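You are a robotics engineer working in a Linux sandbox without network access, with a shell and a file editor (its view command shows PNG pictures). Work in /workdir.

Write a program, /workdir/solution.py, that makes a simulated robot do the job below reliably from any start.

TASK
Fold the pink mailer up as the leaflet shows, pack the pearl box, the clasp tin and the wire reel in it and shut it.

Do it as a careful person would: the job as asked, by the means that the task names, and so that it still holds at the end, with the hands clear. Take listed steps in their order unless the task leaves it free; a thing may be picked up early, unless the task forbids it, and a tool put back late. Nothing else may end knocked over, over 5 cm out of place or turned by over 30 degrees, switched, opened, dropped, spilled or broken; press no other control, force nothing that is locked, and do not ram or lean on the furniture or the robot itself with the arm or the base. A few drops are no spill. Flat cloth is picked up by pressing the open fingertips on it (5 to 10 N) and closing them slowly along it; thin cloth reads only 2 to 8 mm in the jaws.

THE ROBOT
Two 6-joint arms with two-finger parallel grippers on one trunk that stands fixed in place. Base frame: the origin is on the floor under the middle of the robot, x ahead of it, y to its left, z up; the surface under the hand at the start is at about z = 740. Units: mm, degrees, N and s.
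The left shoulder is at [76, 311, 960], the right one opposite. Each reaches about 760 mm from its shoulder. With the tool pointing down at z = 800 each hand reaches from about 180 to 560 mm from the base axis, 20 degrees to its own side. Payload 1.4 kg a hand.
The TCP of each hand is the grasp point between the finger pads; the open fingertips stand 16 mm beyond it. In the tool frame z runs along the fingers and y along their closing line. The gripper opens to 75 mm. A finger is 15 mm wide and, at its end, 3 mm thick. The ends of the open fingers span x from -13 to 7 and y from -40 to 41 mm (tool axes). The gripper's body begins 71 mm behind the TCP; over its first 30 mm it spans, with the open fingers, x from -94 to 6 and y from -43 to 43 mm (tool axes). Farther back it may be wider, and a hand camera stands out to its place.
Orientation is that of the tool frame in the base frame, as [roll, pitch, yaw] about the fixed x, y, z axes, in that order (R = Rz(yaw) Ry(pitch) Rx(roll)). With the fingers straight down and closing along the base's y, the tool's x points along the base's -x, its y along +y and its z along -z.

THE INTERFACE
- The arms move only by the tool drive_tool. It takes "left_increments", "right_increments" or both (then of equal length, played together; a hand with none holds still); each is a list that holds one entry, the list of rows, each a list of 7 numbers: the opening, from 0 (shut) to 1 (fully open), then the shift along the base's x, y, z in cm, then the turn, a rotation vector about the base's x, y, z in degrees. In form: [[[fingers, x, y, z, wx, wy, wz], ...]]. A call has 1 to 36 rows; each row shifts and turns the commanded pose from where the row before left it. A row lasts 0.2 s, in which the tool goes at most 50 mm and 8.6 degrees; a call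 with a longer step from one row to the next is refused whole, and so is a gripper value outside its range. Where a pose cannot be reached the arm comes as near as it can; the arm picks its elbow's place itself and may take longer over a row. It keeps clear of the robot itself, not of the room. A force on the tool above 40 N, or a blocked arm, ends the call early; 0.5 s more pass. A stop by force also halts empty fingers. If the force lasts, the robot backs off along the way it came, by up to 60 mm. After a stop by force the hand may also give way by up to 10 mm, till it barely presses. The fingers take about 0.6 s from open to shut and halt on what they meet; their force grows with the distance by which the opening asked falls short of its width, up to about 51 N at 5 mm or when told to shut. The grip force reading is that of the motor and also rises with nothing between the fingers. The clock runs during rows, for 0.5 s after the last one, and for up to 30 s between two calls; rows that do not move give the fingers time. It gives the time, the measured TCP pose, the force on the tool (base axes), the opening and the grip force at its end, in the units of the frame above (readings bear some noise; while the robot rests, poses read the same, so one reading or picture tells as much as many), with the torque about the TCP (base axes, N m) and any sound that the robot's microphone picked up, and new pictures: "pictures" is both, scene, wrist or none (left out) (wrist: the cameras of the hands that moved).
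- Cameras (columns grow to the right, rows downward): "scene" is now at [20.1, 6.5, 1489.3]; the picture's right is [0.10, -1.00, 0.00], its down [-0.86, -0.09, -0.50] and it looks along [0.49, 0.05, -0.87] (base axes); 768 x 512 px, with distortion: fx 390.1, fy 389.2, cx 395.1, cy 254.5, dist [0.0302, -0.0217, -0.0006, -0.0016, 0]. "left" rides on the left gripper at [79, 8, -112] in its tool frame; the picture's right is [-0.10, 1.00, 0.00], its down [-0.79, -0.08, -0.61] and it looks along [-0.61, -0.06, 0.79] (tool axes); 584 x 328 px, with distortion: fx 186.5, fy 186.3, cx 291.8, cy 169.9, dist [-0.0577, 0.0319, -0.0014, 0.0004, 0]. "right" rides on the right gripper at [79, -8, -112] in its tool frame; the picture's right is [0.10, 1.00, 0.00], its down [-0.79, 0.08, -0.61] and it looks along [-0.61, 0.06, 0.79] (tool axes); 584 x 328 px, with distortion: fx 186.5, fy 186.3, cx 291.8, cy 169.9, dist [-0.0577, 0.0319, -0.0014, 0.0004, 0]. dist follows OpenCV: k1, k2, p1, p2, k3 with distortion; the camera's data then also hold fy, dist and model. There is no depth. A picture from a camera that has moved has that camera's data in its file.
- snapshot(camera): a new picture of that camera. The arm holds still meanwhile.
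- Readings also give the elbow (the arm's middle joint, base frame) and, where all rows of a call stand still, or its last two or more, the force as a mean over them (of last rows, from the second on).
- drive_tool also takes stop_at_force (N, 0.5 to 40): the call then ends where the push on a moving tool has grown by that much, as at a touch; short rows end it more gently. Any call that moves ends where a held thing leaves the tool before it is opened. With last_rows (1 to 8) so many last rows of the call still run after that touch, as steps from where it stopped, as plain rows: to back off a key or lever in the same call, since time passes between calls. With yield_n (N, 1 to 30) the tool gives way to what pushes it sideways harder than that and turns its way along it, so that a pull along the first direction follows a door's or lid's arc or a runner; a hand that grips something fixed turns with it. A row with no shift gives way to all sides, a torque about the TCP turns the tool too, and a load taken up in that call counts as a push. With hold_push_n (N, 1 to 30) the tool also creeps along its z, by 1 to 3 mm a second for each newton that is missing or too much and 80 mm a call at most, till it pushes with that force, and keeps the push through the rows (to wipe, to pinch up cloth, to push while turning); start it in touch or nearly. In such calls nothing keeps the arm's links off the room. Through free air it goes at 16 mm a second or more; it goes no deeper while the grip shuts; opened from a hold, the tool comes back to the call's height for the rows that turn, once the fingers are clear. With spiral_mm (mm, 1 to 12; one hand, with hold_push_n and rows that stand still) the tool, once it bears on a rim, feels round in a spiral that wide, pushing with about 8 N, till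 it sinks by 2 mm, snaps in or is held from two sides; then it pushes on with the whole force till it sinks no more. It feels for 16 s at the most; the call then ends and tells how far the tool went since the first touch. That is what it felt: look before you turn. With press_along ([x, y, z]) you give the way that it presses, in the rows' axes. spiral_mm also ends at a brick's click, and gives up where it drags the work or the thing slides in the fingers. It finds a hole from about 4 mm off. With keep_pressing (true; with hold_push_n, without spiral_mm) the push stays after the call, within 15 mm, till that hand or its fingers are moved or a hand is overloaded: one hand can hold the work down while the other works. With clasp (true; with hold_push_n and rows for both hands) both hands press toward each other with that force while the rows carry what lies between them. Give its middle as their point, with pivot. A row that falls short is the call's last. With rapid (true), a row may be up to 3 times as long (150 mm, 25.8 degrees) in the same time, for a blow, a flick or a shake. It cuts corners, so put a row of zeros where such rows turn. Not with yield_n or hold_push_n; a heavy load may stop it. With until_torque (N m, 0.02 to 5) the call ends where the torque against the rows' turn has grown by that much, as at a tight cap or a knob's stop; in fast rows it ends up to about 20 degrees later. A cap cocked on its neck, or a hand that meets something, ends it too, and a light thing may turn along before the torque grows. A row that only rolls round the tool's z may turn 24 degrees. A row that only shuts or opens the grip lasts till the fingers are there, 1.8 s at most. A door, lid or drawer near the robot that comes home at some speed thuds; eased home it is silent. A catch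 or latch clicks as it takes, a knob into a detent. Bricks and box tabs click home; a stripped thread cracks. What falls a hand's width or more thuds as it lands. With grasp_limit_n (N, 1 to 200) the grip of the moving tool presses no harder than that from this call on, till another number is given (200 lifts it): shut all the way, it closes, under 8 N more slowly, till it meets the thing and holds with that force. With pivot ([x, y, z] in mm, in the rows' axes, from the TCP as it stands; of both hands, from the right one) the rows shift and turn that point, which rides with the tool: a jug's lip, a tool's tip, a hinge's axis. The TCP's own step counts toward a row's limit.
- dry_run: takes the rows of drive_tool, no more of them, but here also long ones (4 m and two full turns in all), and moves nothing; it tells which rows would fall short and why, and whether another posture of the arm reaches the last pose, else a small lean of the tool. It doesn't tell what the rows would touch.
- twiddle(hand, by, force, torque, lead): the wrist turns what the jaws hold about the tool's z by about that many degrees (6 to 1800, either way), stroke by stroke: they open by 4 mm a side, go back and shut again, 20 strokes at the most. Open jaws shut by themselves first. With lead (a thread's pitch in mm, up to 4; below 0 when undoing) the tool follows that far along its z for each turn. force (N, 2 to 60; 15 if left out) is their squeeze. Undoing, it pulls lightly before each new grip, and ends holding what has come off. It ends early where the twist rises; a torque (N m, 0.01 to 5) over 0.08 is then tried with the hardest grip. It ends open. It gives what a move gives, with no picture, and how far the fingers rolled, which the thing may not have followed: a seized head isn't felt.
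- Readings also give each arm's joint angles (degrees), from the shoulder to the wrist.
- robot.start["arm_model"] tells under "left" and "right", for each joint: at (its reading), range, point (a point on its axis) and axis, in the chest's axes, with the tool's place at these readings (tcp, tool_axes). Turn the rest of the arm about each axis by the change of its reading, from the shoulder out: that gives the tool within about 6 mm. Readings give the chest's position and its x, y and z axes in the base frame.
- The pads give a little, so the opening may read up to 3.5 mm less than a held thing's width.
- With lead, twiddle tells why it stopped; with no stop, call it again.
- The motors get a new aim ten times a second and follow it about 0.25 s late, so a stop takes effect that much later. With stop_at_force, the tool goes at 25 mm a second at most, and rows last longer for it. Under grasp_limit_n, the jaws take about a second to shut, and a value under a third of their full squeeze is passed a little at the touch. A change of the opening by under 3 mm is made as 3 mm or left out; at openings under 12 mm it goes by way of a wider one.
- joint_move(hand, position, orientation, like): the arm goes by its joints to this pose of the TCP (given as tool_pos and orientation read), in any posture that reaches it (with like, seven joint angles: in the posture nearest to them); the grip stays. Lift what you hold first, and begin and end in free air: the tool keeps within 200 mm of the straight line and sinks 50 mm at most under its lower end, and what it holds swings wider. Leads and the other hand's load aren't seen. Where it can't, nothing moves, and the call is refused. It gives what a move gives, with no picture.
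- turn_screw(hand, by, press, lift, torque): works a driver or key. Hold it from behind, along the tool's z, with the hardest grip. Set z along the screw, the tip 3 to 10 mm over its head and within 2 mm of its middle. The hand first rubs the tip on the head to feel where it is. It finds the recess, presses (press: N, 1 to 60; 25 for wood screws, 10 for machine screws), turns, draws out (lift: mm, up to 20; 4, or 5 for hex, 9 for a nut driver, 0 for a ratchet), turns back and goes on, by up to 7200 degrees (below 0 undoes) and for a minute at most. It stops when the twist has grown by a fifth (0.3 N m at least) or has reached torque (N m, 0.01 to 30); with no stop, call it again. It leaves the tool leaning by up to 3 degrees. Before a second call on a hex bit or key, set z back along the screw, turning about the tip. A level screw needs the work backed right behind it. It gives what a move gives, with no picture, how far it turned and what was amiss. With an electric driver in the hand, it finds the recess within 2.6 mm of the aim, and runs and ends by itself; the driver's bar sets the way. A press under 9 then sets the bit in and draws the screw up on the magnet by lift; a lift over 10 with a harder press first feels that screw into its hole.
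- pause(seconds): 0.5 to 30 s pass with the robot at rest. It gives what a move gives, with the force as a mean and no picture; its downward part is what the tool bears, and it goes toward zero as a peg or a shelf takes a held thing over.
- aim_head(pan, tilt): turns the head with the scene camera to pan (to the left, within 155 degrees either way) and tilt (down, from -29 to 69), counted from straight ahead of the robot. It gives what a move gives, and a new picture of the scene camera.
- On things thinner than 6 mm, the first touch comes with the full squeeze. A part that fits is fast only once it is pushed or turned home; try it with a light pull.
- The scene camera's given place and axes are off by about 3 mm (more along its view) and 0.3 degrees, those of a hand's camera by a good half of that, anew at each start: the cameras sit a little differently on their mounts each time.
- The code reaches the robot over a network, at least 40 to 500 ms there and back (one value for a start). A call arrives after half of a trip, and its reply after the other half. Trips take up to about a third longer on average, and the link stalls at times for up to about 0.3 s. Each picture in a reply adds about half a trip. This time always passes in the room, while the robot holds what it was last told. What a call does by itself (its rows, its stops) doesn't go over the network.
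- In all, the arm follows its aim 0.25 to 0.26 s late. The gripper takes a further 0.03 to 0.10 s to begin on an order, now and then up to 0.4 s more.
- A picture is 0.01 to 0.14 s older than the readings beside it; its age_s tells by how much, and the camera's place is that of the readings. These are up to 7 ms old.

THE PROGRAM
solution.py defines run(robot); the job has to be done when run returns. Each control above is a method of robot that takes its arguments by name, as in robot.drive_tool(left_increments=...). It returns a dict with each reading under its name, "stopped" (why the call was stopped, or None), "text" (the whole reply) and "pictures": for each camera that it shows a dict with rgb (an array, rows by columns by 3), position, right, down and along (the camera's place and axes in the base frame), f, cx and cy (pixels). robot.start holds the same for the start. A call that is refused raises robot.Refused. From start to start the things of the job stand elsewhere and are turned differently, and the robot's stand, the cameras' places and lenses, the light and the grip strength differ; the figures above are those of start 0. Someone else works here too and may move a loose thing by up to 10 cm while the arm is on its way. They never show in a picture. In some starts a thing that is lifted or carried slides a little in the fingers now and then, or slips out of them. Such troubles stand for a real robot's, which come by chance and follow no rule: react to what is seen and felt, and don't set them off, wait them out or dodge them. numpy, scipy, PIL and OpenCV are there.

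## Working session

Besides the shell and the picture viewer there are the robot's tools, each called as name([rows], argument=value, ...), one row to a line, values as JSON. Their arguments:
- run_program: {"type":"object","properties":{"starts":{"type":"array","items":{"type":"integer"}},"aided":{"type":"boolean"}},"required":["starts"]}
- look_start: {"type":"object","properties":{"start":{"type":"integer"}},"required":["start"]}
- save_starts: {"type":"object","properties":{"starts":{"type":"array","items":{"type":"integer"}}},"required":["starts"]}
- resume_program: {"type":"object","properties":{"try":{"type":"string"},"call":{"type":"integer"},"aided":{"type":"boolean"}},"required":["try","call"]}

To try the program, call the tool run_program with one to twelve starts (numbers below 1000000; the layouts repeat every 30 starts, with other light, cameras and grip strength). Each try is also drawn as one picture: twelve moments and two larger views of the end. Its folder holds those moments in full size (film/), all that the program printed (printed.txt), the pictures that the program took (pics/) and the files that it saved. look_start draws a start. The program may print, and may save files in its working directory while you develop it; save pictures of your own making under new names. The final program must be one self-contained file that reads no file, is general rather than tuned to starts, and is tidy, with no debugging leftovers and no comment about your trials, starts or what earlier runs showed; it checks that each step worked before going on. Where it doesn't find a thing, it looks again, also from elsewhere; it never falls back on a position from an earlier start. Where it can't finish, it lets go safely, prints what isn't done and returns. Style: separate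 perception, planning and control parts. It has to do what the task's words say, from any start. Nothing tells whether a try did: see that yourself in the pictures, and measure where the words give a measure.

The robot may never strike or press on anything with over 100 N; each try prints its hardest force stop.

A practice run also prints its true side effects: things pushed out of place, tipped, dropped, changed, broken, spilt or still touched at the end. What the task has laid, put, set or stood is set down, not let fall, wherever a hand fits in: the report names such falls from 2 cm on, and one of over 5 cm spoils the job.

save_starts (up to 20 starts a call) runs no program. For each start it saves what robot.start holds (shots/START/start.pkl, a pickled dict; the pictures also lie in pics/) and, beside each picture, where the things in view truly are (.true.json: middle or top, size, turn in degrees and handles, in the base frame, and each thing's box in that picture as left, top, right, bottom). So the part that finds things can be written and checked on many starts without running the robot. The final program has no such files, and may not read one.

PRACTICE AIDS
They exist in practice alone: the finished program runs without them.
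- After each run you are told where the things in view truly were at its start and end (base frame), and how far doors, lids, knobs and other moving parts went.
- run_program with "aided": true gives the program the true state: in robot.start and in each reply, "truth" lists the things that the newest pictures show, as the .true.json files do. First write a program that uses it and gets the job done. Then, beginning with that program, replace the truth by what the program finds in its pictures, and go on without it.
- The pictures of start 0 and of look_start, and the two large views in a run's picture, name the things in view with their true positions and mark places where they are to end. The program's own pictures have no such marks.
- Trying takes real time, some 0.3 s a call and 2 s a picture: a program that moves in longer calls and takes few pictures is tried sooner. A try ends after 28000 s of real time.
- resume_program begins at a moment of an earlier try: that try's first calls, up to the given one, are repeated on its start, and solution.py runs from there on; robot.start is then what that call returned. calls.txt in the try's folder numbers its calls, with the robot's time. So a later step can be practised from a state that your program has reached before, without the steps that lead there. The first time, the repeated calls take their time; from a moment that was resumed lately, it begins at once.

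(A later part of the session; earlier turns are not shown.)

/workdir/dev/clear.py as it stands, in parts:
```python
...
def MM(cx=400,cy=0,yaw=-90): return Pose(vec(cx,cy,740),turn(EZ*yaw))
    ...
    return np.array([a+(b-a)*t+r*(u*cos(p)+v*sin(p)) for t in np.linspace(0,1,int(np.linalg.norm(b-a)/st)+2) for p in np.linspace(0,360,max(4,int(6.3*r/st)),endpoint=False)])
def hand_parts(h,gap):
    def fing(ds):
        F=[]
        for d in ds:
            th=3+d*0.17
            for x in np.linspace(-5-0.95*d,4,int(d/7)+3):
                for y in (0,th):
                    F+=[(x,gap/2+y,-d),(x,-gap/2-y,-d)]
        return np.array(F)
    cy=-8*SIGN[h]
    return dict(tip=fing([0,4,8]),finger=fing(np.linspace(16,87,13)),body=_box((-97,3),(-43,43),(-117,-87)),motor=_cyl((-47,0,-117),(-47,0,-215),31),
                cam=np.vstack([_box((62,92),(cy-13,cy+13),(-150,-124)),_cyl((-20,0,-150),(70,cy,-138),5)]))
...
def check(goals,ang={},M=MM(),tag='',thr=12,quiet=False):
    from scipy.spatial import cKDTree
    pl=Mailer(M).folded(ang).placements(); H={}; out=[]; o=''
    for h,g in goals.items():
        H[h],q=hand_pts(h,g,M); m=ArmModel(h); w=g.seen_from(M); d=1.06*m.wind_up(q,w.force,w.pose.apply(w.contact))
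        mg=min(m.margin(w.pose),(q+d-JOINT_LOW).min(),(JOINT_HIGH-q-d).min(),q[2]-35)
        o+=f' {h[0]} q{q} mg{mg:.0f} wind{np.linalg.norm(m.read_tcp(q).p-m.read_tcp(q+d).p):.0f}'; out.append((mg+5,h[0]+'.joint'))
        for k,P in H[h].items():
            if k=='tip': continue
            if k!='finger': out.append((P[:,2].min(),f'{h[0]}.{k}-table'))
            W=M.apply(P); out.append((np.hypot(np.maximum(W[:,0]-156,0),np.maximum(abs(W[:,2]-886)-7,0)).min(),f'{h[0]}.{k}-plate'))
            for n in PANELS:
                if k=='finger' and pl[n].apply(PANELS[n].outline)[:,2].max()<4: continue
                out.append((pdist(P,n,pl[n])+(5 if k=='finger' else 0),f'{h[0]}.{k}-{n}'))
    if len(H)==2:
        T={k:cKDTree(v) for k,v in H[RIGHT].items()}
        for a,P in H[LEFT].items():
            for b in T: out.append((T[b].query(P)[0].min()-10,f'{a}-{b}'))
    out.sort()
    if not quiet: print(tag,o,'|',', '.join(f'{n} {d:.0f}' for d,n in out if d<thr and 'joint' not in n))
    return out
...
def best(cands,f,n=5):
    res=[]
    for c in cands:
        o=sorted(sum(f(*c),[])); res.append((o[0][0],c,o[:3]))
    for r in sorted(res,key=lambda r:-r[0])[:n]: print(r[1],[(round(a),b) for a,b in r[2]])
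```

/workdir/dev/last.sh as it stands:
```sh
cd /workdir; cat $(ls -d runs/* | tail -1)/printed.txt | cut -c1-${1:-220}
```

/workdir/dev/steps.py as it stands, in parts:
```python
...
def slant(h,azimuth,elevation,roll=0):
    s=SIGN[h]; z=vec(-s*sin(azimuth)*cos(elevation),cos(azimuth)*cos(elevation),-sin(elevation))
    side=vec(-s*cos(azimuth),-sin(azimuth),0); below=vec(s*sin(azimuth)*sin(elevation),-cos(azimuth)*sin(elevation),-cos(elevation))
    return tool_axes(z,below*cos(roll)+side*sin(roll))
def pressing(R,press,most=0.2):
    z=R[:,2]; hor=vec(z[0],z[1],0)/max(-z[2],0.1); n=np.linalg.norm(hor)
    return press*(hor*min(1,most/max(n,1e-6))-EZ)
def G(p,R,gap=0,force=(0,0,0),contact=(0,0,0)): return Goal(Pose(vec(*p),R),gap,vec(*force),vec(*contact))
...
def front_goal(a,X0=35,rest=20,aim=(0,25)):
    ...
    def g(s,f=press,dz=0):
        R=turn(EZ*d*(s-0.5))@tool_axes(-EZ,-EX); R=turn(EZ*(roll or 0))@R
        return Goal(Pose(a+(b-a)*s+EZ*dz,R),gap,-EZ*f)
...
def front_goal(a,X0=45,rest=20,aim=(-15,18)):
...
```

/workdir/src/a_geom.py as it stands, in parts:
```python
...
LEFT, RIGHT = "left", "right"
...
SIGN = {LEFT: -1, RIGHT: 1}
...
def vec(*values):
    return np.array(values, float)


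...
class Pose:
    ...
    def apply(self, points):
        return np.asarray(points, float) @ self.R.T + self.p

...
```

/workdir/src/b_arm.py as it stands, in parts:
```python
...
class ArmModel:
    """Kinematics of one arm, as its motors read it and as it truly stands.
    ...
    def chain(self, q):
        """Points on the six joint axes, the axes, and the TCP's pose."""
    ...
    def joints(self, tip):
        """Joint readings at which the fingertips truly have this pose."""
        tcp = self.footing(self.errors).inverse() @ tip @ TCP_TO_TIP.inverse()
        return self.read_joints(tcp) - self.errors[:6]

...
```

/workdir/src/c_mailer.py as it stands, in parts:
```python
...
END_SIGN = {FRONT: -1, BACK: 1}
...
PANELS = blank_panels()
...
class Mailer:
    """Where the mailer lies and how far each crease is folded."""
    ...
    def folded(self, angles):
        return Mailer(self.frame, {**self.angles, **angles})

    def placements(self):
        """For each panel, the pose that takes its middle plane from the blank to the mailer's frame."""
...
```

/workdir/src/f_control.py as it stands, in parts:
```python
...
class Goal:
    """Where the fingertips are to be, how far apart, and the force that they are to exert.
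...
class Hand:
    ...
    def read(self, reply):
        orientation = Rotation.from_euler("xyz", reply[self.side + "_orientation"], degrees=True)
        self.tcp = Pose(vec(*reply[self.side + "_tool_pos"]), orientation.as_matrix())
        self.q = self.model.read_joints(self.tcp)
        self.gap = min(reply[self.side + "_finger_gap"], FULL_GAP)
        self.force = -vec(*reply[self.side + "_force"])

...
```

View /workdir/start0/pics/000_scene.png

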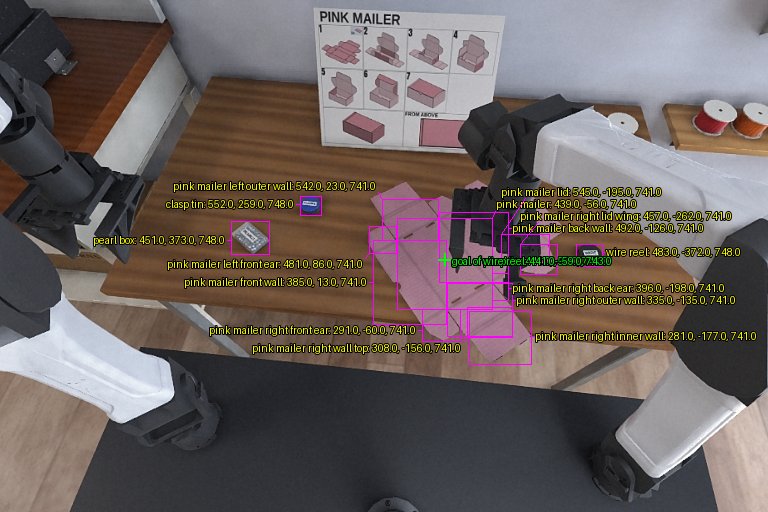

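View /workdir/pics/leaf.png

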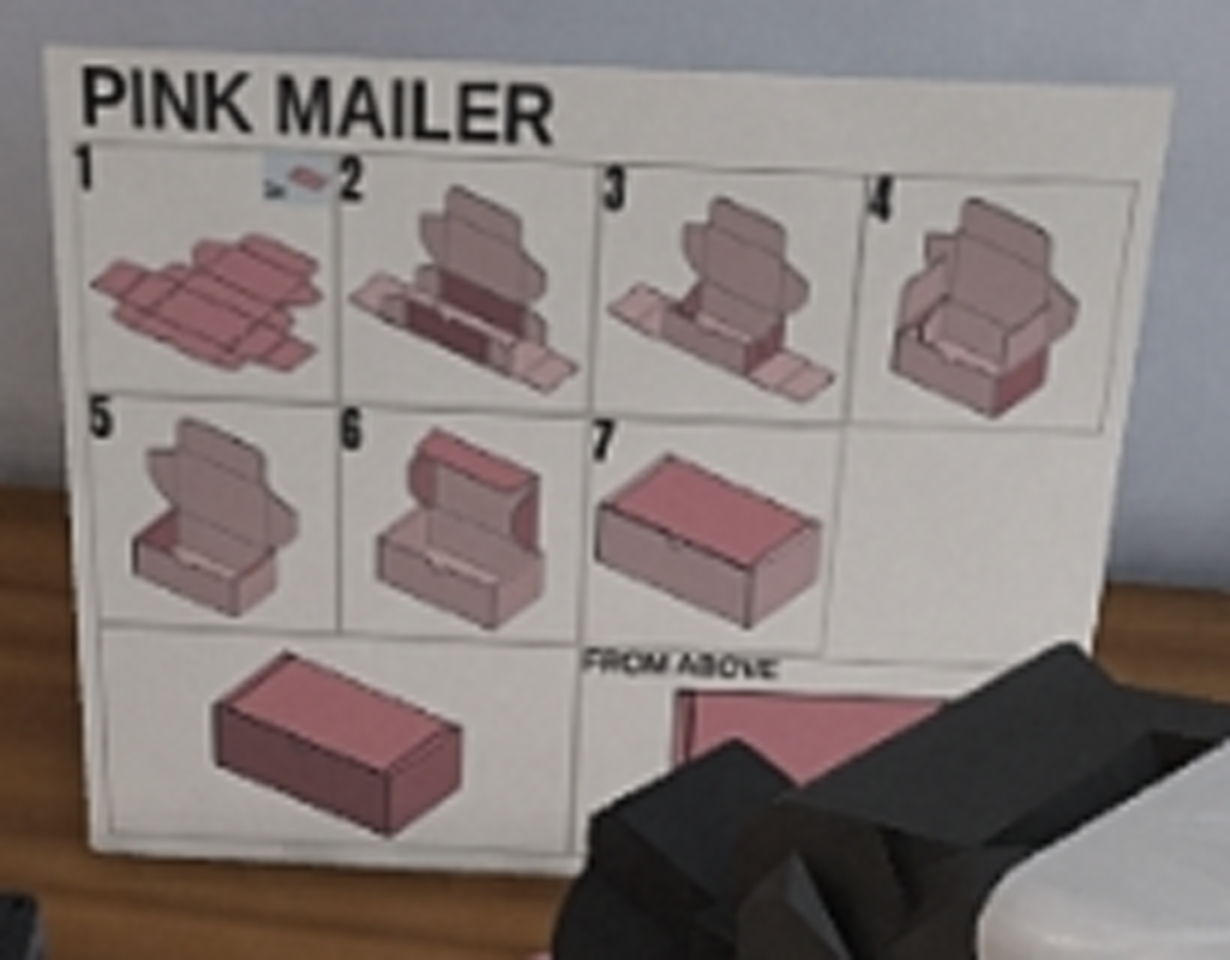

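```bash
cd /workdir && ls runs/046_start8 runs/046_start8/film; sh dev/last.sh 200
```

```text
runs/046_start8:
calls.txt
ck_back.txt
ck_back1.txt
ck_out.txt
ck_walls.txt
film
film.png
log.pkl
pics
printed.txt
solution.py

runs/046_start8/film:
00_138s.png
01_146s.png
02_159s.png
03_165s.png
04_169s.png
05_185s.png
06_217s.png
07_229s.png
08_245s.png
09_272s.png
10_288s.png
11_303s.png
61 go:
       [382.0, -12.0, 742.0] -93.0 0 RIW19 LIW17 FW15 RLW17
64 hold: l [ 12.5 -10.1   4.7] e[ 2.5 -0.1  1.7] r[-0.4 -0.4 -0.2] F[  3.4   3.3 -16.6] g0.0
       [382.0, -12.0, 741.0] -93.0 0 RIW19 LIW17 FW15 RLW17
70 under: r [112.  192.    7.7] e[ 4.   2.7 -1.5] r[ 0.1 -0.  -0.3] F[-3.3 -0.3 -0.6] g0.0
       [382.0, -12.0, 741.0] -93.0 0 RIW19 LIW17 FW15 RLW31
72 (133, 10, 108, 70, 27, 0.5): r [109.6 187.2  21.6] e[ 1.6 -0.2 -3. ] r[-0.  -0.2  0. ] F[-1.1 -5.7  3.7] g0.0
       [382.0, -12.0, 741.0] -92.0 0 RIW19 LIW17 FW15 RLW36 BW3
74 (133, 20, 108, 72, 20, 0.8): r [108.4 180.2  40.2] e[ 0.4 -1.3 -6.8] r[-0.5 -0.5 -0.6] F[-0.5 -4.8  4.1] g0.0
       [382.0, -12.0, 741.0] -92.0 0 RIW19 LIW17 FW15 RLW36 BW9 lid4
76 (133, 20, 106, 74, 11, 0.8): r [107.6 180.5  43.6] e[ 1.6 -1.  -3.4] r[-0.3 -0.8 -0.7] F[-2.2 -0.3  1.6] g0.0
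       [382.0, -12.0, 741.0] -92.0 0 RIW19 LIW17 FW15 RLW38 BW10 lid5
78 (125, 20, 72, 76, 11, 0.9): r [ 83.9 184.   43.3] e[11.9 10.  -0.9] r[ 0.7 -0.7 -3.1] F[-2.9 -0.2  0.9] g0.0
       [383.0, -9.0, 741.0] -88.0 0 RIW19 LIW17 FW15 RLW42 BW12 lid6
80 (100, 28, 70, 80, 13, 1.4): r [ 82.1 161.   44.2] e[12.1 16.2 -4.3] r[ 1.8 -1.3 -3.9] F[-1.9 -3.1  2.7] g0.0
       [383.0, -9.0, 741.0] -88.0 0 RIW19 LIW17 FW15 RLW38 BW18 lid8
82 (76, 38, 70, 84, 16, 2.3): r [ 82.2 132.5  48.2] e[12.2 16.1 -0.1] r[ 2.8 -1.1 -3.3] F[-1.8 -5.4  3.1] g0.0
       [383.0, -9.0, 741.0] -88.0 0 RIW19 LIW17 FW15 RLW35 BW32 lid5
84 (56, 52, 70, 87, 19, 3.4): r [67.6 82.8 49.1] e[-2.4 -8.1  3.4] r[-1.1  1.3  1.2] F[ 1.2 -1.6  2.3] g0.0
       [383.0, -9.0, 741.0] -88.0 0 RIW19 LIW17 FW15 RLW22 BW8
86 (54, 70, 70, 92, 22, 4): r [66.6 57.4 60.2] e[ -3.4 -17.6   7.9] r[-4.7  2.2  1.3] F[-0.4 -3.4  1.8] g0.0
       [383.0, -9.0, 741.0] -88.0 0 RIW19 LIW17 FW15 RLW22 BW8
88 (54, 88, 70, 96, 25, 4.3): r [68.4 36.8 55.8] e[ -1.6 -21.6   0.3] r[-5.8  0.3  0.8] F[ 0.6 -1.7  2.2] g0.0
       [383.0, -9.0, 741.0] -88.0 0 RIW19 LIW17 FW15 RLW22 BW8
91 off: r [173.4 100.   45.3] e[ 1.4 -2.3  0.2] r[ 0.1 -0.2 -0.2] F[ 1.7  1.7 -0.2] g0.0
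       [383.0, -9.0, 741.0] -88.0 0 RIW19 LIW17 FW15 RLW22 BW9
94 end:
       [385.0, -9.0, 750.0] -88.0 8 RIW19 LIW17 FW15 RLW22 BW9
CKPT back1 94
shove 1 (2, 6, 88, 88) want [440.  -0.] -90 l e[ 7.3 -2.2  1.1] F[ 3.5 -0.6 -3.5] r e[6.9 0.9 0.6] F[ 7.   3.1 -6.8]
102 end:
       [434.0, -1.0, 742.0] -89.0 0 RIW18 LIW17 FW15 RLW22 BW11
CKPT out 102
106 hold: l [  3.5 -14.7   4.7] e[ 3.5 -0.7  1.7] r[-0.2 -0.8 -0.3] F[  2.3   0.3 -15.9] g0.0
       [433.0, -1.0, 741.0] -89.0 0 RIW18 LIW17 FW15 RLW22 BW11
113 90: r [74.5 61.6 56.8] e[4.5 0.6 1.3] r[-0.6 -0.1 -0.8] F[-0.6 -2.  -1. ] g0.0
       [429.0, 0.0, 741.0] -90.0 0 RIW18 LIW17 FW15 RLW23 BW84
115 122: r [71.9 22.9 40.9] e[ 1.9 -8.8 -8.8] r[-1.8 -0.9  0.3] F[-0.6 -3.7 -1. ] g0.0
       [429.0, 0.0, 741.0] -90.0 0 RIW18 LIW17 FW15 RLW23 BW132
117 150: r [71.9 18.1 35.3] e[1.9 6.1 2.9] r[ 1.8  0.4 -0.4] F[-0.5 -6.1 -8. ] g0.0
       [429.0, 0.0, 741.0] -90.0 0 RIW18 RBE-10 LIW17 FW15 RLW23 BW140
122 held: r [70.5 16.6 33.2] e[0.5 4.6 0.8] r[ 0.7  0.3 -0.3] F[ -2.3  -8.4 -10.6] g0.0 l [  1.  -17.1   4.8] e[ 1.  -3.1  1.8] r[ 0.2 -0.4  0.2] F[  0.4   1.9 -15.8] g0.0
       [429.0, 0.0, 741.0] -90.0 0 RIW18 RBE-20 LIW17 FW15 RLW23 BW144 lid-6
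124 off: r [171.5  74.7  68.2] e[ 1.5 -0.1  0.7] r[ 0.1 -0.  -0.1] F[1.1 2.7 0.3] g0.0
       [429.0, 0.0, 741.0] -90.0 0 RIW18 RBE-8 LIW17 FW15 RLW23 BW84
127 end:
       [429.0, 0.0, 741.0] -90.0 0 RIW18 RBE-8 LIW16 FW15 RLW23 BW84
CKPT back 127
131 hold: l [-14.5  19.1   5.2] e[0.5 1.1 2.2] r[-0.1  0.1 -0.3] F[  1.9   0.6 -16.7] g0.0
       [429.0, 0.0, 741.0] -90.0 0 RIW18 RBE-8 LIW16 FW15 LBE-8 RLW23 BW78
135 45: r [  44.9 -109.2   27. ] e[ 2.3 -6.6 -3. ] r[-1.4 -0.2  0.4] F[0.  2.5 1.1] g0.0
       [429.0, 0.0, 741.0] -90.0 0 RIW18 RBE-8 LIW16 FW34 LBE-8 RLW23 BW78
137 90: r [ 50.5 -65.   51.4] e[ 5.5 -4.   0.4] r[-0.9 -0.9  0.3] F[-0.2  1.7 -0.2] g0.0
       [437.0, -2.0, 741.0] -87.0 0 RIW18 RBE-8 LIW16 FW74 LBE-8 RLW23 BW78
139 135: r [ 37.5 -25.7  41.1] e[-7.5 -1.   1.4] r[-0.4  1.7  1.1] F[ 0.4  2.4 -2.9] g0.0
       [437.0, -2.0, 741.0] -87.0 0 RIW18 RBE-8 LIW16 FW120 LBE-8 RLW23 BW78
141 150: r [ 34.9 -15.8  31.6] e[-10.1   0.1   1.5] r[-0.9  2.8  1.4] F[-0.8  3.8 -8.7] g0.0
       [437.0, -2.0, 741.0] -87.0 0 RFE-5 RIW18 LFE-5 RBE-8 LIW16 FW138 LBE-8 RLW23 BW78
146 held: r [ 35.6 -15.4  31.3] e[-9.4  0.5  1.2] r[0.3 1.5 1.2] F[ 3.7  4.3 -7.8] g0.0 l [-13.3  24.1   5.3] e[1.7 6.1 2.3] r[ 0.9 -0.4 -0.1] F[  0.9  -0.6 -16.4] g0.0
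       [437.0, -2.0, 741.0] -87.0 0 RFE-7 RIW18 LFE-7 RBE-8 LIW16 FW138 LBE-8 RLW23 BW78
148 off: r [ 46.3 -75.1 112. ] e[1.3 0.9 1. ] r[ 0.3 -0.2  0. ] F[-0.1  0.1  0.2] g0.0
       [437.0, -2.0, 741.0] -87.0 0 RIW18 RBE-8 LIW16 FW82 LBE-8 RLW23 BW78
152 end:
       [438.0, -2.0, 741.0] -87.0 0 RIW18 RBE-8 LIW16 FW82 LBE-8 RLW22 BW78
CKPT walls 152
```

View /workdir/runs/046_start8/film.png

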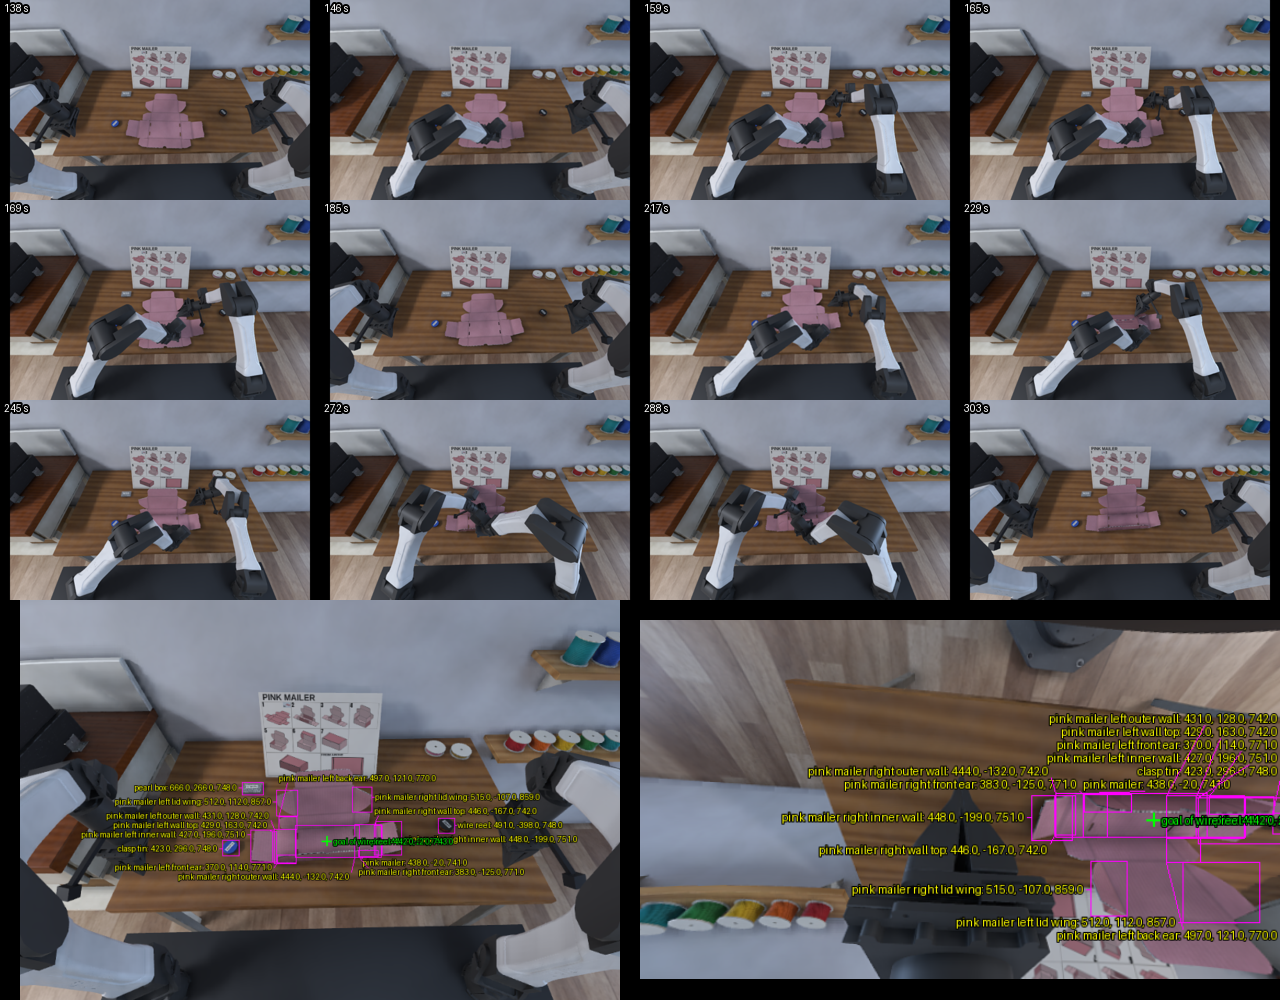

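```bash
cd /workdir && cat >> dev/steps.py <<'EOF'

def ear_goal(h,end,b,R,rest=0,r=40,z=22,wall=88,extra=0):
    n=f'{h} {end} ear'; F=Mailer(None).folded({end+' wall':wall,n:b}).placements()[n]
    p=F.apply(vec(SIGN[h]*(95+r),END_SIGN[end]*(56.5+z),-5-extra))
    M=1.56*max(0,b-max(rest,0.6*(b-6)))
    return Goal(Pose(p,R),0,F.R[:,2]*M/r)
EOF
cat > /tmp/k.py <<'EOF'
exec(open('/workdir/dev/clear.py').read())
import time
M=MM(435)
base={'front wall':88,'back wall':88,'right inner wall':18,'left inner wall':18,'right lid wing':22}
def pusher(end,az,el,roll,z):
    out=[]
    for b in (0,45,90,120,152):
        a=dict(base); a['right '+end+' ear']=b
        if end=='front': a['right back ear']=90
        o=check({RIGHT:ear_goal(RIGHT,end,b,slant(RIGHT,az,el,roll),z=z,extra=20*(b==0 and abs(roll)>40))},a,M,quiet=True)
        out.append([(d,f'{b}:'+n) for d,n in o if not n.endswith(f'finger-right {end} ear')])
    return out
t=time.time()
for end in ('back','front'):
    print(end); best(itertools.product([end],(70,80,90,100),(40,50,60),(-90,-45,0,45),(22,)),pusher,7)
print(time.time()-t)
EOF
python3 /tmp/k.py
```

```text
back
('back', 70, 40, -45, 22) [(-11, '0:r.body-right lid wing'), (-1, '152:r.body-right lid wing'), (7, '0:r.finger-right lid wing')]
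('back', 70, 40, 0, 22) [(-12, '152:r.body-right lid wing'), (-11, '152:r.body-lid'), (-8, '90:r.body-right lid wing')]
('back', 80, 40, -45, 22) [(-13, '152:r.body-right lid wing'), (-1, '0:r.body-right lid wing'), (3, '120:r.body-right lid wing')]
('back', 90, 50, -45, 22) [(-16, '152:r.body-right lid wing'), (-13, '0:r.body-right lid wing'), (-9, '120:r.body-right lid wing')]
('back', 70, 50, -90, 22) [(-19, '0:r.joint'), (-16, '45:r.joint'), (-11, '90:r.joint')]
('back', 100, 50, -45, 22) [(-22, '152:r.body-right lid wing'), (-15, '90:r.body-right lid wing'), (-15, '120:r.body-right lid wing')]
('back', 80, 40, 0, 22) [(-23, '152:r.body-right lid wing'), (-14, '152:r.body-lid'), (-13, '90:r.body-right lid wing')]
front
('front', 90, 40, 0, 22) [(13, '120:r.cam-right inner wall'), (14, '152:r.cam-right inner wall'), (15, '90:r.body-right lid wing')]
('front', 80, 40, 0, 22) [(10, '152:r.finger-front wall'), (12, '120:r.cam-right inner wall'), (14, '152:r.cam-right inner wall')]
('front', 80, 50, 0, 22) [(10, '152:r.finger-front wall'), (20, '90:r.body-right lid wing'), (20, '90:r.finger-right back ear')]
('front', 90, 50, 0, 22) [(9, '152:r.j5-tuck'), (13, '120:r.j5-tuck'), (15, '90:r.body-right lid wing')]
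('front', 100, 40, 0, 22) [(7, '120:r.body-right lid wing'), (8, '152:r.j5-right lid wing'), (8, '90:r.body-right lid wing')]
('front', 70, 60, 0, 22) [(5, '120:r.j5-tuck'), (8, '152:r.finger-front wall'), (13, '90:r.j5-tuck')]
('front', 70, 50, 0, 22) [(5, '152:r.finger-front wall'), (20, '90:r.finger-right back ear'), (23, '90:r.body-right lid wing')]
12.308117389678955
```

```bash
cd /workdir && cat > /tmp/k.py <<'EOF'
exec(open('/workdir/dev/clear.py').read())
M=MM(435)
base={'front wall':88,'back wall':88,'right inner wall':18,'left inner wall':18,'right lid wing':22}
def pusher(end,az,el,roll,z):
    out=[]
    for b in (0,45,90,120,152):
        a=dict(base); a['right '+end+' ear']=b
        if end=='front': a['right back ear']=90
        o=check({RIGHT:ear_goal(RIGHT,end,b,slant(RIGHT,az,el,roll),z=z,extra=20*(b==0 and abs(roll)>40))},a,M,quiet=True)
        out.append([(d,f'{b}:'+n) for d,n in o if not n.endswith(f'finger-right {end} ear')])
    return out
best(itertools.product(['back'],(60,70,80,90),(22,30,38),(-75,-60,-45,90,110),(22,30)),pusher,10)
for az,el,roll in ((70,30,-60),(80,30,90),(80,30,110)):
  for b in (0,45,90,152):
    a=dict(base); a['right back ear']=b
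    check({RIGHT:ear_goal(RIGHT,'back',b,slant(RIGHT,az,el,roll))},a,M,tag=f'{az,el,roll} {b}')
EOF
python3 /tmp/k.py
```

```text
('back', 70, 38, -60, 30) [(6, '152:r.body-right lid wing'), (10, '0:r.body-right lid wing'), (12, '120:r.body-right front ear')]
('back', 70, 38, -60, 22) [(5, '120:r.body-right front ear'), (6, '152:r.body-right lid wing'), (6, '152:r.body-right front ear')]
('back', 60, 38, -60, 30) [(5, '120:r.body-right front ear'), (6, '0:r.body-right lid wing'), (9, '152:r.body-right front ear')]
('back', 70, 30, -45, 22) [(4, '120:r.body-right front ear'), (4, '152:r.body-right lid wing'), (8, '152:r.cam-right inner wall')]
('back', 70, 30, -45, 30) [(3, '152:r.body-right lid wing'), (10, '120:r.body-right front ear'), (13, '0:r.body-right lid wing')]
('back', 70, 30, -60, 30) [(3, '152:r.body-right front ear'), (5, '120:r.body-right front ear'), (6, '152:r.body-right lid wing')]
('back', 70, 22, 90, 30) [(2, '0:r.body-right inner wall'), (3, '45:r.body-right inner wall'), (4, '152:r.body-right lid wing')]
('back', 60, 30, 90, 22) [(2, '152:r.body-right lid wing'), (7, '0:r.body-right inner wall'), (9, '45:r.body-right inner wall')]
('back', 80, 22, -60, 30) [(2, '152:r.body-right front ear'), (3, '0:r.joint'), (4, '152:r.body-right lid wing')]
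('back', 60, 22, 90, 30) [(1, '0:r.body-right inner wall'), (3, '45:r.body-right inner wall'), (4, '90:r.body-right inner wall')]
(70, 30, -60) 0  r q[   7.   41.  126.  -26.   39. -105.] mg13 wind0 | r.finger-right back ear 3
(70, 30, -60) 45  r q[   9.   38.  134.  -32.   41. -102.] mg16 wind6 | r.finger-right back ear 4
(70, 30, -60) 90  r q[ 14.  38. 137. -40.  44. -96.] mg22 wind8 | r.finger-right back ear 11
(70, 30, -60) 152  r q[ 20.  41. 131. -40.  48. -91.] mg27 wind18 | r.body-right front ear -0, r.body-right lid wing 6, r.body-front wall 12
(80, 30, 90) 0  r q[ 0. 60. 86. 17. 32. 20.] mg30 wind0 | r.finger-right back ear 4, r.body-right inner wall 8
(80, 30, 90) 45  r q[ 1. 55. 97.  9. 32. 22.] mg29 wind5 | r.body-right inner wall 8, r.finger-right back ear 11
(80, 30, 90) 90  r q[  5.  52. 104.  -0.  33.  28.] mg31 wind5 | 
(80, 30, 90) 152  r q[10. 55. 99. -5. 36. 36.] mg34 wind13 | r.body-right lid wing -25, r.finger-back wall -3, r.finger-right back ear -2
(80, 30, 110) 0  r q[-1. 61. 87. 16. 31. 38.] mg29 wind0 | r.body-table 3, r.finger-right back ear 4, r.body-right inner wall 7
(80, 30, 110) 45  r q[ 0. 56. 98.  8. 32. 40.] mg29 wind4 | r.body-right inner wall 2, r.body-table 4
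(80, 30, 110) 90  r q[  4.  54. 104.  -1.  33.  47.] mg30 wind5 | r.body-right inner wall -5, r.body-table 5
(80, 30, 110) 152  r q[  9.  56. 100.  -6.  35.  55.] mg33 wind12 | r.body-right lid wing -10, r.finger-back wall 1, r.finger-right back ear 2, r.body-table 4, r.body-right inner wall 10
```

```bash
cd /workdir && python3 - <<'EOF'
s=open('dev/clear.py').read()
s=s.replace("""                if k=='finger' and pl[n]""","""                if ((lo[n]-hi_)>35).any() or ((lo_-hi[n])>35).any(): continue
                if k=='finger' and pl[n]""")
s=s.replace("""            if k=='tip': continue
""","""            if k=='tip': continue
            lo_,hi_=P.min(0),P.max(0)
""")
s=s.replace("""H={}; out=[]; o=''
""","""H={}; out=[]; o=''
    OL={n:pl[n].apply(PANELS[n].outline) for n in PANELS}; lo={n:v.min(0) for n,v in OL.items()}; hi={n:v.max(0) for n,v in OL.items()}
""")
s=s.replace("def hand_parts(h,gap):","import functools\n@functools.lru_cache(None)\ndef hand_parts(h,gap):")
s=s.replace("""    out.sort()
""","""    for h,g in goals.items():
        w=M@g.pose; out.append(((w.apply(vec(76,0,-127))[0]-170)/2,h[0]+'.camx')); mm=ArmModel(h); out.append(((mm.chain(mm.joints(w))[0][4][0]-175)/2,h[0]+'.wx'))
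    out.sort()
""")
s+='''
def optimise(f,x0,sig,n=250,cap=25,seed=0,lo=None,hi=None):
    rng=np.random.default_rng(seed); x=np.array(x0,float); sig=np.array(sig,float)
    def sc(x):
        o=sorted(sum(f(*x),[])); d=np.minimum([a for a,b in o[:40]],cap); return -3*np.log(np.exp(-d/3).sum()),o
    b,o=sc(x)
    for k in range(n):
        y=x+sig*rng.normal(size=len(x))*(rng.random(len(x))<0.6)*(1-0.8*k/n)
        if lo is not None: y=np.clip(y,lo,hi)
        y=np.round(y); c,p=sc(y)
        if c>b: x,b,o=y,c,p
    print([int(v) for v in x],[(round(a),b) for a,b in o[:6]]); return x
'''
open('dev/clear.py','w').write(s)
EOF
cat > /tmp/k.py <<'EOF'
exec(open('/workdir/dev/clear.py').read())
import time,sys
M=MM(435)
base={'front wall':88,'back wall':88,'right inner wall':18,'left inner wall':18,'right lid wing':22}
def f(a0,e0,r0,a1,e1,r1,z=26):
    out=[]
    for b in (0,45,90,120,152):
        a=dict(base); a['right back ear']=b; s=b/152
        o=check({RIGHT:ear_goal(RIGHT,'back',b,slant(RIGHT,a0+s*(a1-a0),e0+s*(e1-e0),r0+s*(r1-r0)),z=z,extra=15*(b==0))},a,M,quiet=True)
        out.append([(d+(12 if n.endswith('finger-right back ear') else 0),f'{b}:'+n) for d,n in o])
    return out
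t=time.time()
optimise(f,(75,38,-60,60,38,-60),[8]*6,n=200)
optimise(f,(80,30,70,40,30,60),[8]*6,n=200)
optimise(f,(80,30,0,40,30,0),[10]*6,n=200)
print(time.time()-t)
EOF
python3 /tmp/k.py
```

```text
[89, 32, -22, 44, 58, -70] [(12, '45:r.finger-right back ear'), (16, '120:r.body-right front ear'), (18, '90:r.finger-right back ear'), (18, '45:r.body-right lid wing'), (18, '90:r.body-right lid wing'), (19, '0:r.cam-table')]
[65, 47, 87, 50, 22, 82] [(14, '152:r.body-right lid wing'), (16, '152:r.body-right front ear'), (18, '152:r.body-right outer wall'), (18, '45:r.finger-right back ear'), (18, '152:r.finger-back wall'), (20, '152:r.body-right inner wall')]
[79, 29, 58, 0, 41, 4] [(18, '120:r.body-right front ear'), (18, '45:r.finger-right back ear'), (18, '152:r.finger-right back ear'), (19, '152:r.body-right lid wing'), (19, '120:r.body-front wall'), (20, '90:r.body-right lid wing')]
31.998069286346436
```

```bash
cd /workdir && cat >> dev/steps.py <<'EOF'
EAR={'back':((86,34,-30),(46,56,-68)),'front':((82,46,0),(88,46,0))}
def ear_step(h,end,b,rest=0,wall=88,extra=0):
    a,c=np.array(EAR[end]); return ear_goal(h,end,b,slant(h,*(a+(c-a)*np.clip(b/152,0,1))),rest,z=26,wall=wall,extra=extra)
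EOF
cat > /tmp/k.py <<'EOF'
exec(open('/workdir/dev/clear.py').read())
import time,sys
M=MM(435)
base={'front wall':88,'back wall':88,'right inner wall':18,'left inner wall':18,'right lid wing':22,'left lid wing':22,'left front ear':90,'left back ear':90}
def H(X,Y,az,el,roll): R=slant(LEFT,az,el,roll); return Goal(Pose(vec(X,Y,4),R),0,pressing(R,14,0.1))
def f(*p):
    out=[]
    for end in ('back','front'):
        a=dict(base); a[f'right {end} ear']=152
        o=check({LEFT:H(*p),RIGHT:ear_step(RIGHT,end,152)},a,M,quiet=True)
        out.append([(d,f'{end}:'+n) for d,n in o if not n.startswith('r.')])
    return out
def g(*p):
    a=dict(base); a['front wall']=20; a['left front ear']=a['left back ear']=0
    out=[]
    for w in (90,152):
        a['front wall']=w
        o=check({LEFT:H(*p),RIGHT:front_goal(w)},a,M,quiet=True); out.append([(d,f'{w}:'+n) for d,n in o if not n.startswith('r.')])
    return out
t=time.time()
lo=(-30,-25,-20,45,-120);hi=(30,25,130,90,120)
optimise(f,(-10,0,70,55,0),[8,8,12,8,20],n=200,lo=lo,hi=hi)
optimise(f,(-10,0,60,60,-60),[8,8,12,8,20],n=200,lo=lo,hi=hi)
optimise(f,(-10,0,60,55,90),[8,8,12,8,20],n=200,lo=lo,hi=hi)
print('front wall holder')
lo=(-50,5,-20,25,-120);hi=(30,35,130,90,120)
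optimise(g,(-15,18,75,45,0),[8,8,12,8,20],n=200,lo=lo,hi=hi)
optimise(g,(-15,18,70,50,-60),[8,8,12,8,20],n=200,lo=lo,hi=hi)
print(time.time()-t)
EOF
python3 /tmp/k.py
```

```text
[-28, -21, 73, 49, -6] [(3, 'back:l.body-front wall'), (3, 'front:l.body-front wall'), (6, 'back:body-body'), (7, 'back:l.finger-front wall'), (7, 'front:l.finger-front wall'), (8, 'back:l.body-left front ear')]
[-29, -20, 94, 53, -42] [(1, 'back:l.body-left front ear'), (1, 'front:l.body-left front ear'), (2, 'back:l.body-front wall'), (2, 'front:l.body-front wall'), (4, 'back:l.finger-front wall'), (4, 'front:l.finger-front wall')]
[-7, 4, 34, 52, 39] [(8, 'back:l.body-front wall'), (8, 'front:l.body-front wall'), (8, 'back:body-body'), (11, 'back:l.body-left lid wing'), (11, 'front:l.body-left lid wing'), (13, 'back:l.body-left front ear')]
front wall holder
[-40, 30, 62, 41, -11] [(6, '152:l.finger-front wall'), (7, '152:l.j5-tuck'), (7, '90:l.j5-tuck'), (7, '90:l.body-left front ear'), (7, '152:body-body'), (8, '152:l.body-lid')]
[-19, 28, 58, 44, -9] [(3, '152:body-body'), (4, '152:l.body-lid'), (4, '90:l.body-lid'), (5, '152:l.finger-front wall'), (5, '152:l.j5-tuck'), (5, '90:l.j5-tuck')]
48.95171594619751
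```

```bash
cd /workdir && cat > /tmp/k.py <<'EOF'
exec(open('/workdir/dev/clear.py').read())
import time,sys
M=MM(435)
base={'front wall':88,'back wall':88,'right inner wall':18,'left inner wall':18,'right lid wing':22,'left lid wing':5,'left front ear':90,'left back ear':90}
def H(X,Y,az,el,roll): R=slant(LEFT,az,el,roll); return Goal(Pose(vec(X,Y,4),R),0,pressing(R,14,0.1))
def f(*p):
    out=[]
    for end in ('back','front'):
        a=dict(base); a[f'right {end} ear']=152
        o=check({LEFT:H(*p),RIGHT:ear_step(RIGHT,end,152)},a,M,quiet=True)
        out.append([(d,f'{end}:'+n) for d,n in o if not n.startswith('r.')])
    return out
def fg(a,X0,az,el,roll):
    W='front wall'; P=Mailer(None).folded({W:a}).placements()[W]; M=4.94*max(0,a-0.6*(a-12))
    return G(P.apply(vec(X0,-106,-4.5)),slant(RIGHT,az,el,roll),0,P.R[:,2]*M/49.5)
def g(X,Y,az,el,roll,X0,a1,e1,r1):
    a=dict(base); a['left front ear']=a['left back ear']=0
    out=[]
    for w in (90,152):
        a['front wall']=w
        o=check({LEFT:H(X,Y,az,el,roll),RIGHT:fg(w,X0,a1,e1,r1)},a,M,quiet=True); out.append([(d,f'{w}:'+n) for d,n in o])
    return out
if sys.argv[1]=='a':
    lo=(-65,-25,-40,45,-130);hi=(30,25,130,90,130)
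    for x0 in ((-50,0,70,55,0),(-40,0,20,60,60),(-50,0,10,65,0),(-50,0,30,75,90),(-50,0,30,75,-70)):
        optimise(f,x0,[8,8,12,8,20],n=200,lo=lo,hi=hi)
else:
    lo=(-70,5,-20,25,-120,-20,-10,35,-120);hi=(30,35,130,90,120,40,60,75,120)
    for x0 in ((-60,25,65,40,0,20,20,55,-90),(-60,25,65,40,0,20,20,55,90),(-60,25,65,50,60,20,20,55,0),(-60,25,65,50,-70,20,20,55,-90)):
        optimise(g,x0,[8,5,10,8,15,8,10,8,15],n=300,lo=lo,hi=hi)
EOF
(python3 /tmp/k.py a > /tmp/a.txt &  python3 /tmp/k.py b > /tmp/b.txt; wait); cat /tmp/a.txt /tmp/b.txt
```

```text
[-47, -20, 68, 57, -9] [(7, 'back:body-body'), (8, 'back:l.body-front wall'), (8, 'front:l.body-front wall'), (10, 'back:l.finger-left front ear'), (10, 'front:l.finger-left front ear'), (10, 'back:l.finger-front wall')]
[-58, -9, 14, 62, 12] [(12, 'back:l.body-left front ear'), (12, 'front:l.body-left front ear'), (13, 'back:j5-j5'), (14, 'back:l.body-front wall'), (14, 'front:l.body-front wall'), (16, 'back:l.finger-front wall')]
[-59, -10, 12, 63, 13] [(13, 'back:l.body-left front ear'), (13, 'front:l.body-left front ear'), (13, 'back:j5-j5'), (14, 'back:l.body-front wall'), (14, 'front:l.body-front wall'), (15, 'back:l.j5-tuck')]
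[-46, -16, 0, 69, 43] [(9, 'back:l.finger-front wall'), (9, 'front:l.finger-front wall'), (12, 'back:body-body'), (13, 'back:l.body-lid'), (13, 'front:l.body-lid'), (13, 'back:l.finger-left front ear')]
[-61, -23, 64, 64, -21] [(7, 'back:l.finger-left front ear'), (7, 'front:l.finger-left front ear'), (7, 'back:body-body'), (10, 'back:l.finger-front wall'), (10, 'front:l.finger-front wall'), (12, 'back:l.body-front wall')]
[-70, 35, 60, 46, -34, 39, 28, 44, -50] [(12, '152:l.body-left lid wing'), (12, '90:l.body-left lid wing'), (13, '152:l.finger-left front ear'), (14, '90:l.body-left front ear'), (14, '152:l.finger-front wall'), (14, '90:r.finger-front wall')]
[-69, 35, 58, 46, -34, 25, 17, 61, 85] [(8, '90:r.finger-front wall'), (11, '90:l.body-left front ear'), (12, '152:l.finger-left front ear'), (13, '152:l.finger-front wall'), (14, '90:l.body-front wall'), (14, '152:l.body-left lid wing')]
[-70, 33, 32, 39, 35, 33, 7, 64, -10] [(4, '152:l.finger-left front ear'), (5, '152:l.finger-front wall'), (6, '152:l.body-left lid wing'), (6, '90:l.body-left lid wing'), (9, '90:r.finger-front wall'), (13, '90:l.body-left front ear')]
[-70, 35, 59, 46, -35, 26, 29, 36, -65] [(12, '90:l.body-left front ear'), (13, '152:l.finger-left front ear'), (13, '152:l.body-left lid wing'), (13, '90:l.body-left lid wing'), (13, '152:l.finger-front wall'), (14, '90:l.body-front wall')]
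```

```bash
cd /workdir && python3 - <<'EOF'
s=open('/tmp/k.py').read()
s=s[:s.index("if sys.argv[1]")]+'''
lo=(-75,5,-20,25,-120,-20,30,-120);hi=(30,35,130,90,120,60,75,120)
L=int(sys.argv[1])
def g2(X,Y,az,el,roll,a1,e1,r1):
    return [[(d+8*n.endswith('r.finger-front wall'),n) for d,n in o] for o in g(X,Y,az,el,roll,X+L,a1,e1,r1)]
for x0 in ((-70,35,59,46,-34,28,42,-55),(-70,35,59,46,-34,17,61,85),(-45,35,65,40,-20,40,42,-65)):
    optimise(g2,x0,[6,5,8,6,12,10,8,15],n=250,lo=lo,hi=hi)
'''
open('/tmp/k2.py','w').write(s)
EOF
(python3 /tmp/k2.py 45 > /tmp/a.txt &  python3 /tmp/k2.py 70 > /tmp/b.txt; wait); cat /tmp/a.txt /tmp/b.txt
```

```text
[-44, 35, 63, 44, -40, 52, 30, -58] [(10, '90:l.body-front wall'), (11, '152:l.body-left lid wing'), (11, '90:l.body-left lid wing'), (12, '90:l.body-left front ear'), (12, '152:l.finger-front wall'), (14, '152:l.j5-tuck')]
[-75, 35, 60, 46, -33, 23, 30, 78] [(13, '152:l.body-left lid wing'), (13, '90:l.body-left lid wing'), (13, '152:l.finger-left front ear'), (14, '90:l.body-left front ear'), (15, '152:l.finger-front wall'), (16, '90:l.body-front wall')]
[-16, 35, 53, 52, -44, 54, 31, -83] [(12, '90:l.body-front wall'), (13, '152:l.finger-front wall'), (16, '152:l.j5-tuck'), (16, '90:l.j5-tuck'), (16, '152:l.body-lid'), (16, '90:l.body-lid')]
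[-75, 35, 58, 47, -33, 41, 30, -46] [(13, '152:l.finger-left front ear'), (13, '90:l.body-left front ear'), (14, '152:l.body-left lid wing'), (14, '90:l.body-left lid wing'), (14, '152:l.finger-front wall'), (15, '90:l.body-front wall')]
[-73, 35, 59, 47, -36, 10, 47, 67] [(13, '152:l.body-left lid wing'), (13, '90:l.body-left lid wing'), (13, '90:l.body-left front ear'), (14, '152:l.finger-left front ear'), (14, '152:l.finger-front wall'), (14, '90:l.body-front wall')]
[-28, 35, 56, 51, -45, 47, 30, -39] [(11, '90:l.body-front wall'), (14, '152:l.finger-front wall'), (14, '152:l.j5-tuck'), (14, '90:l.j5-tuck'), (14, '152:l.body-lid'), (14, '90:l.body-lid')]
```

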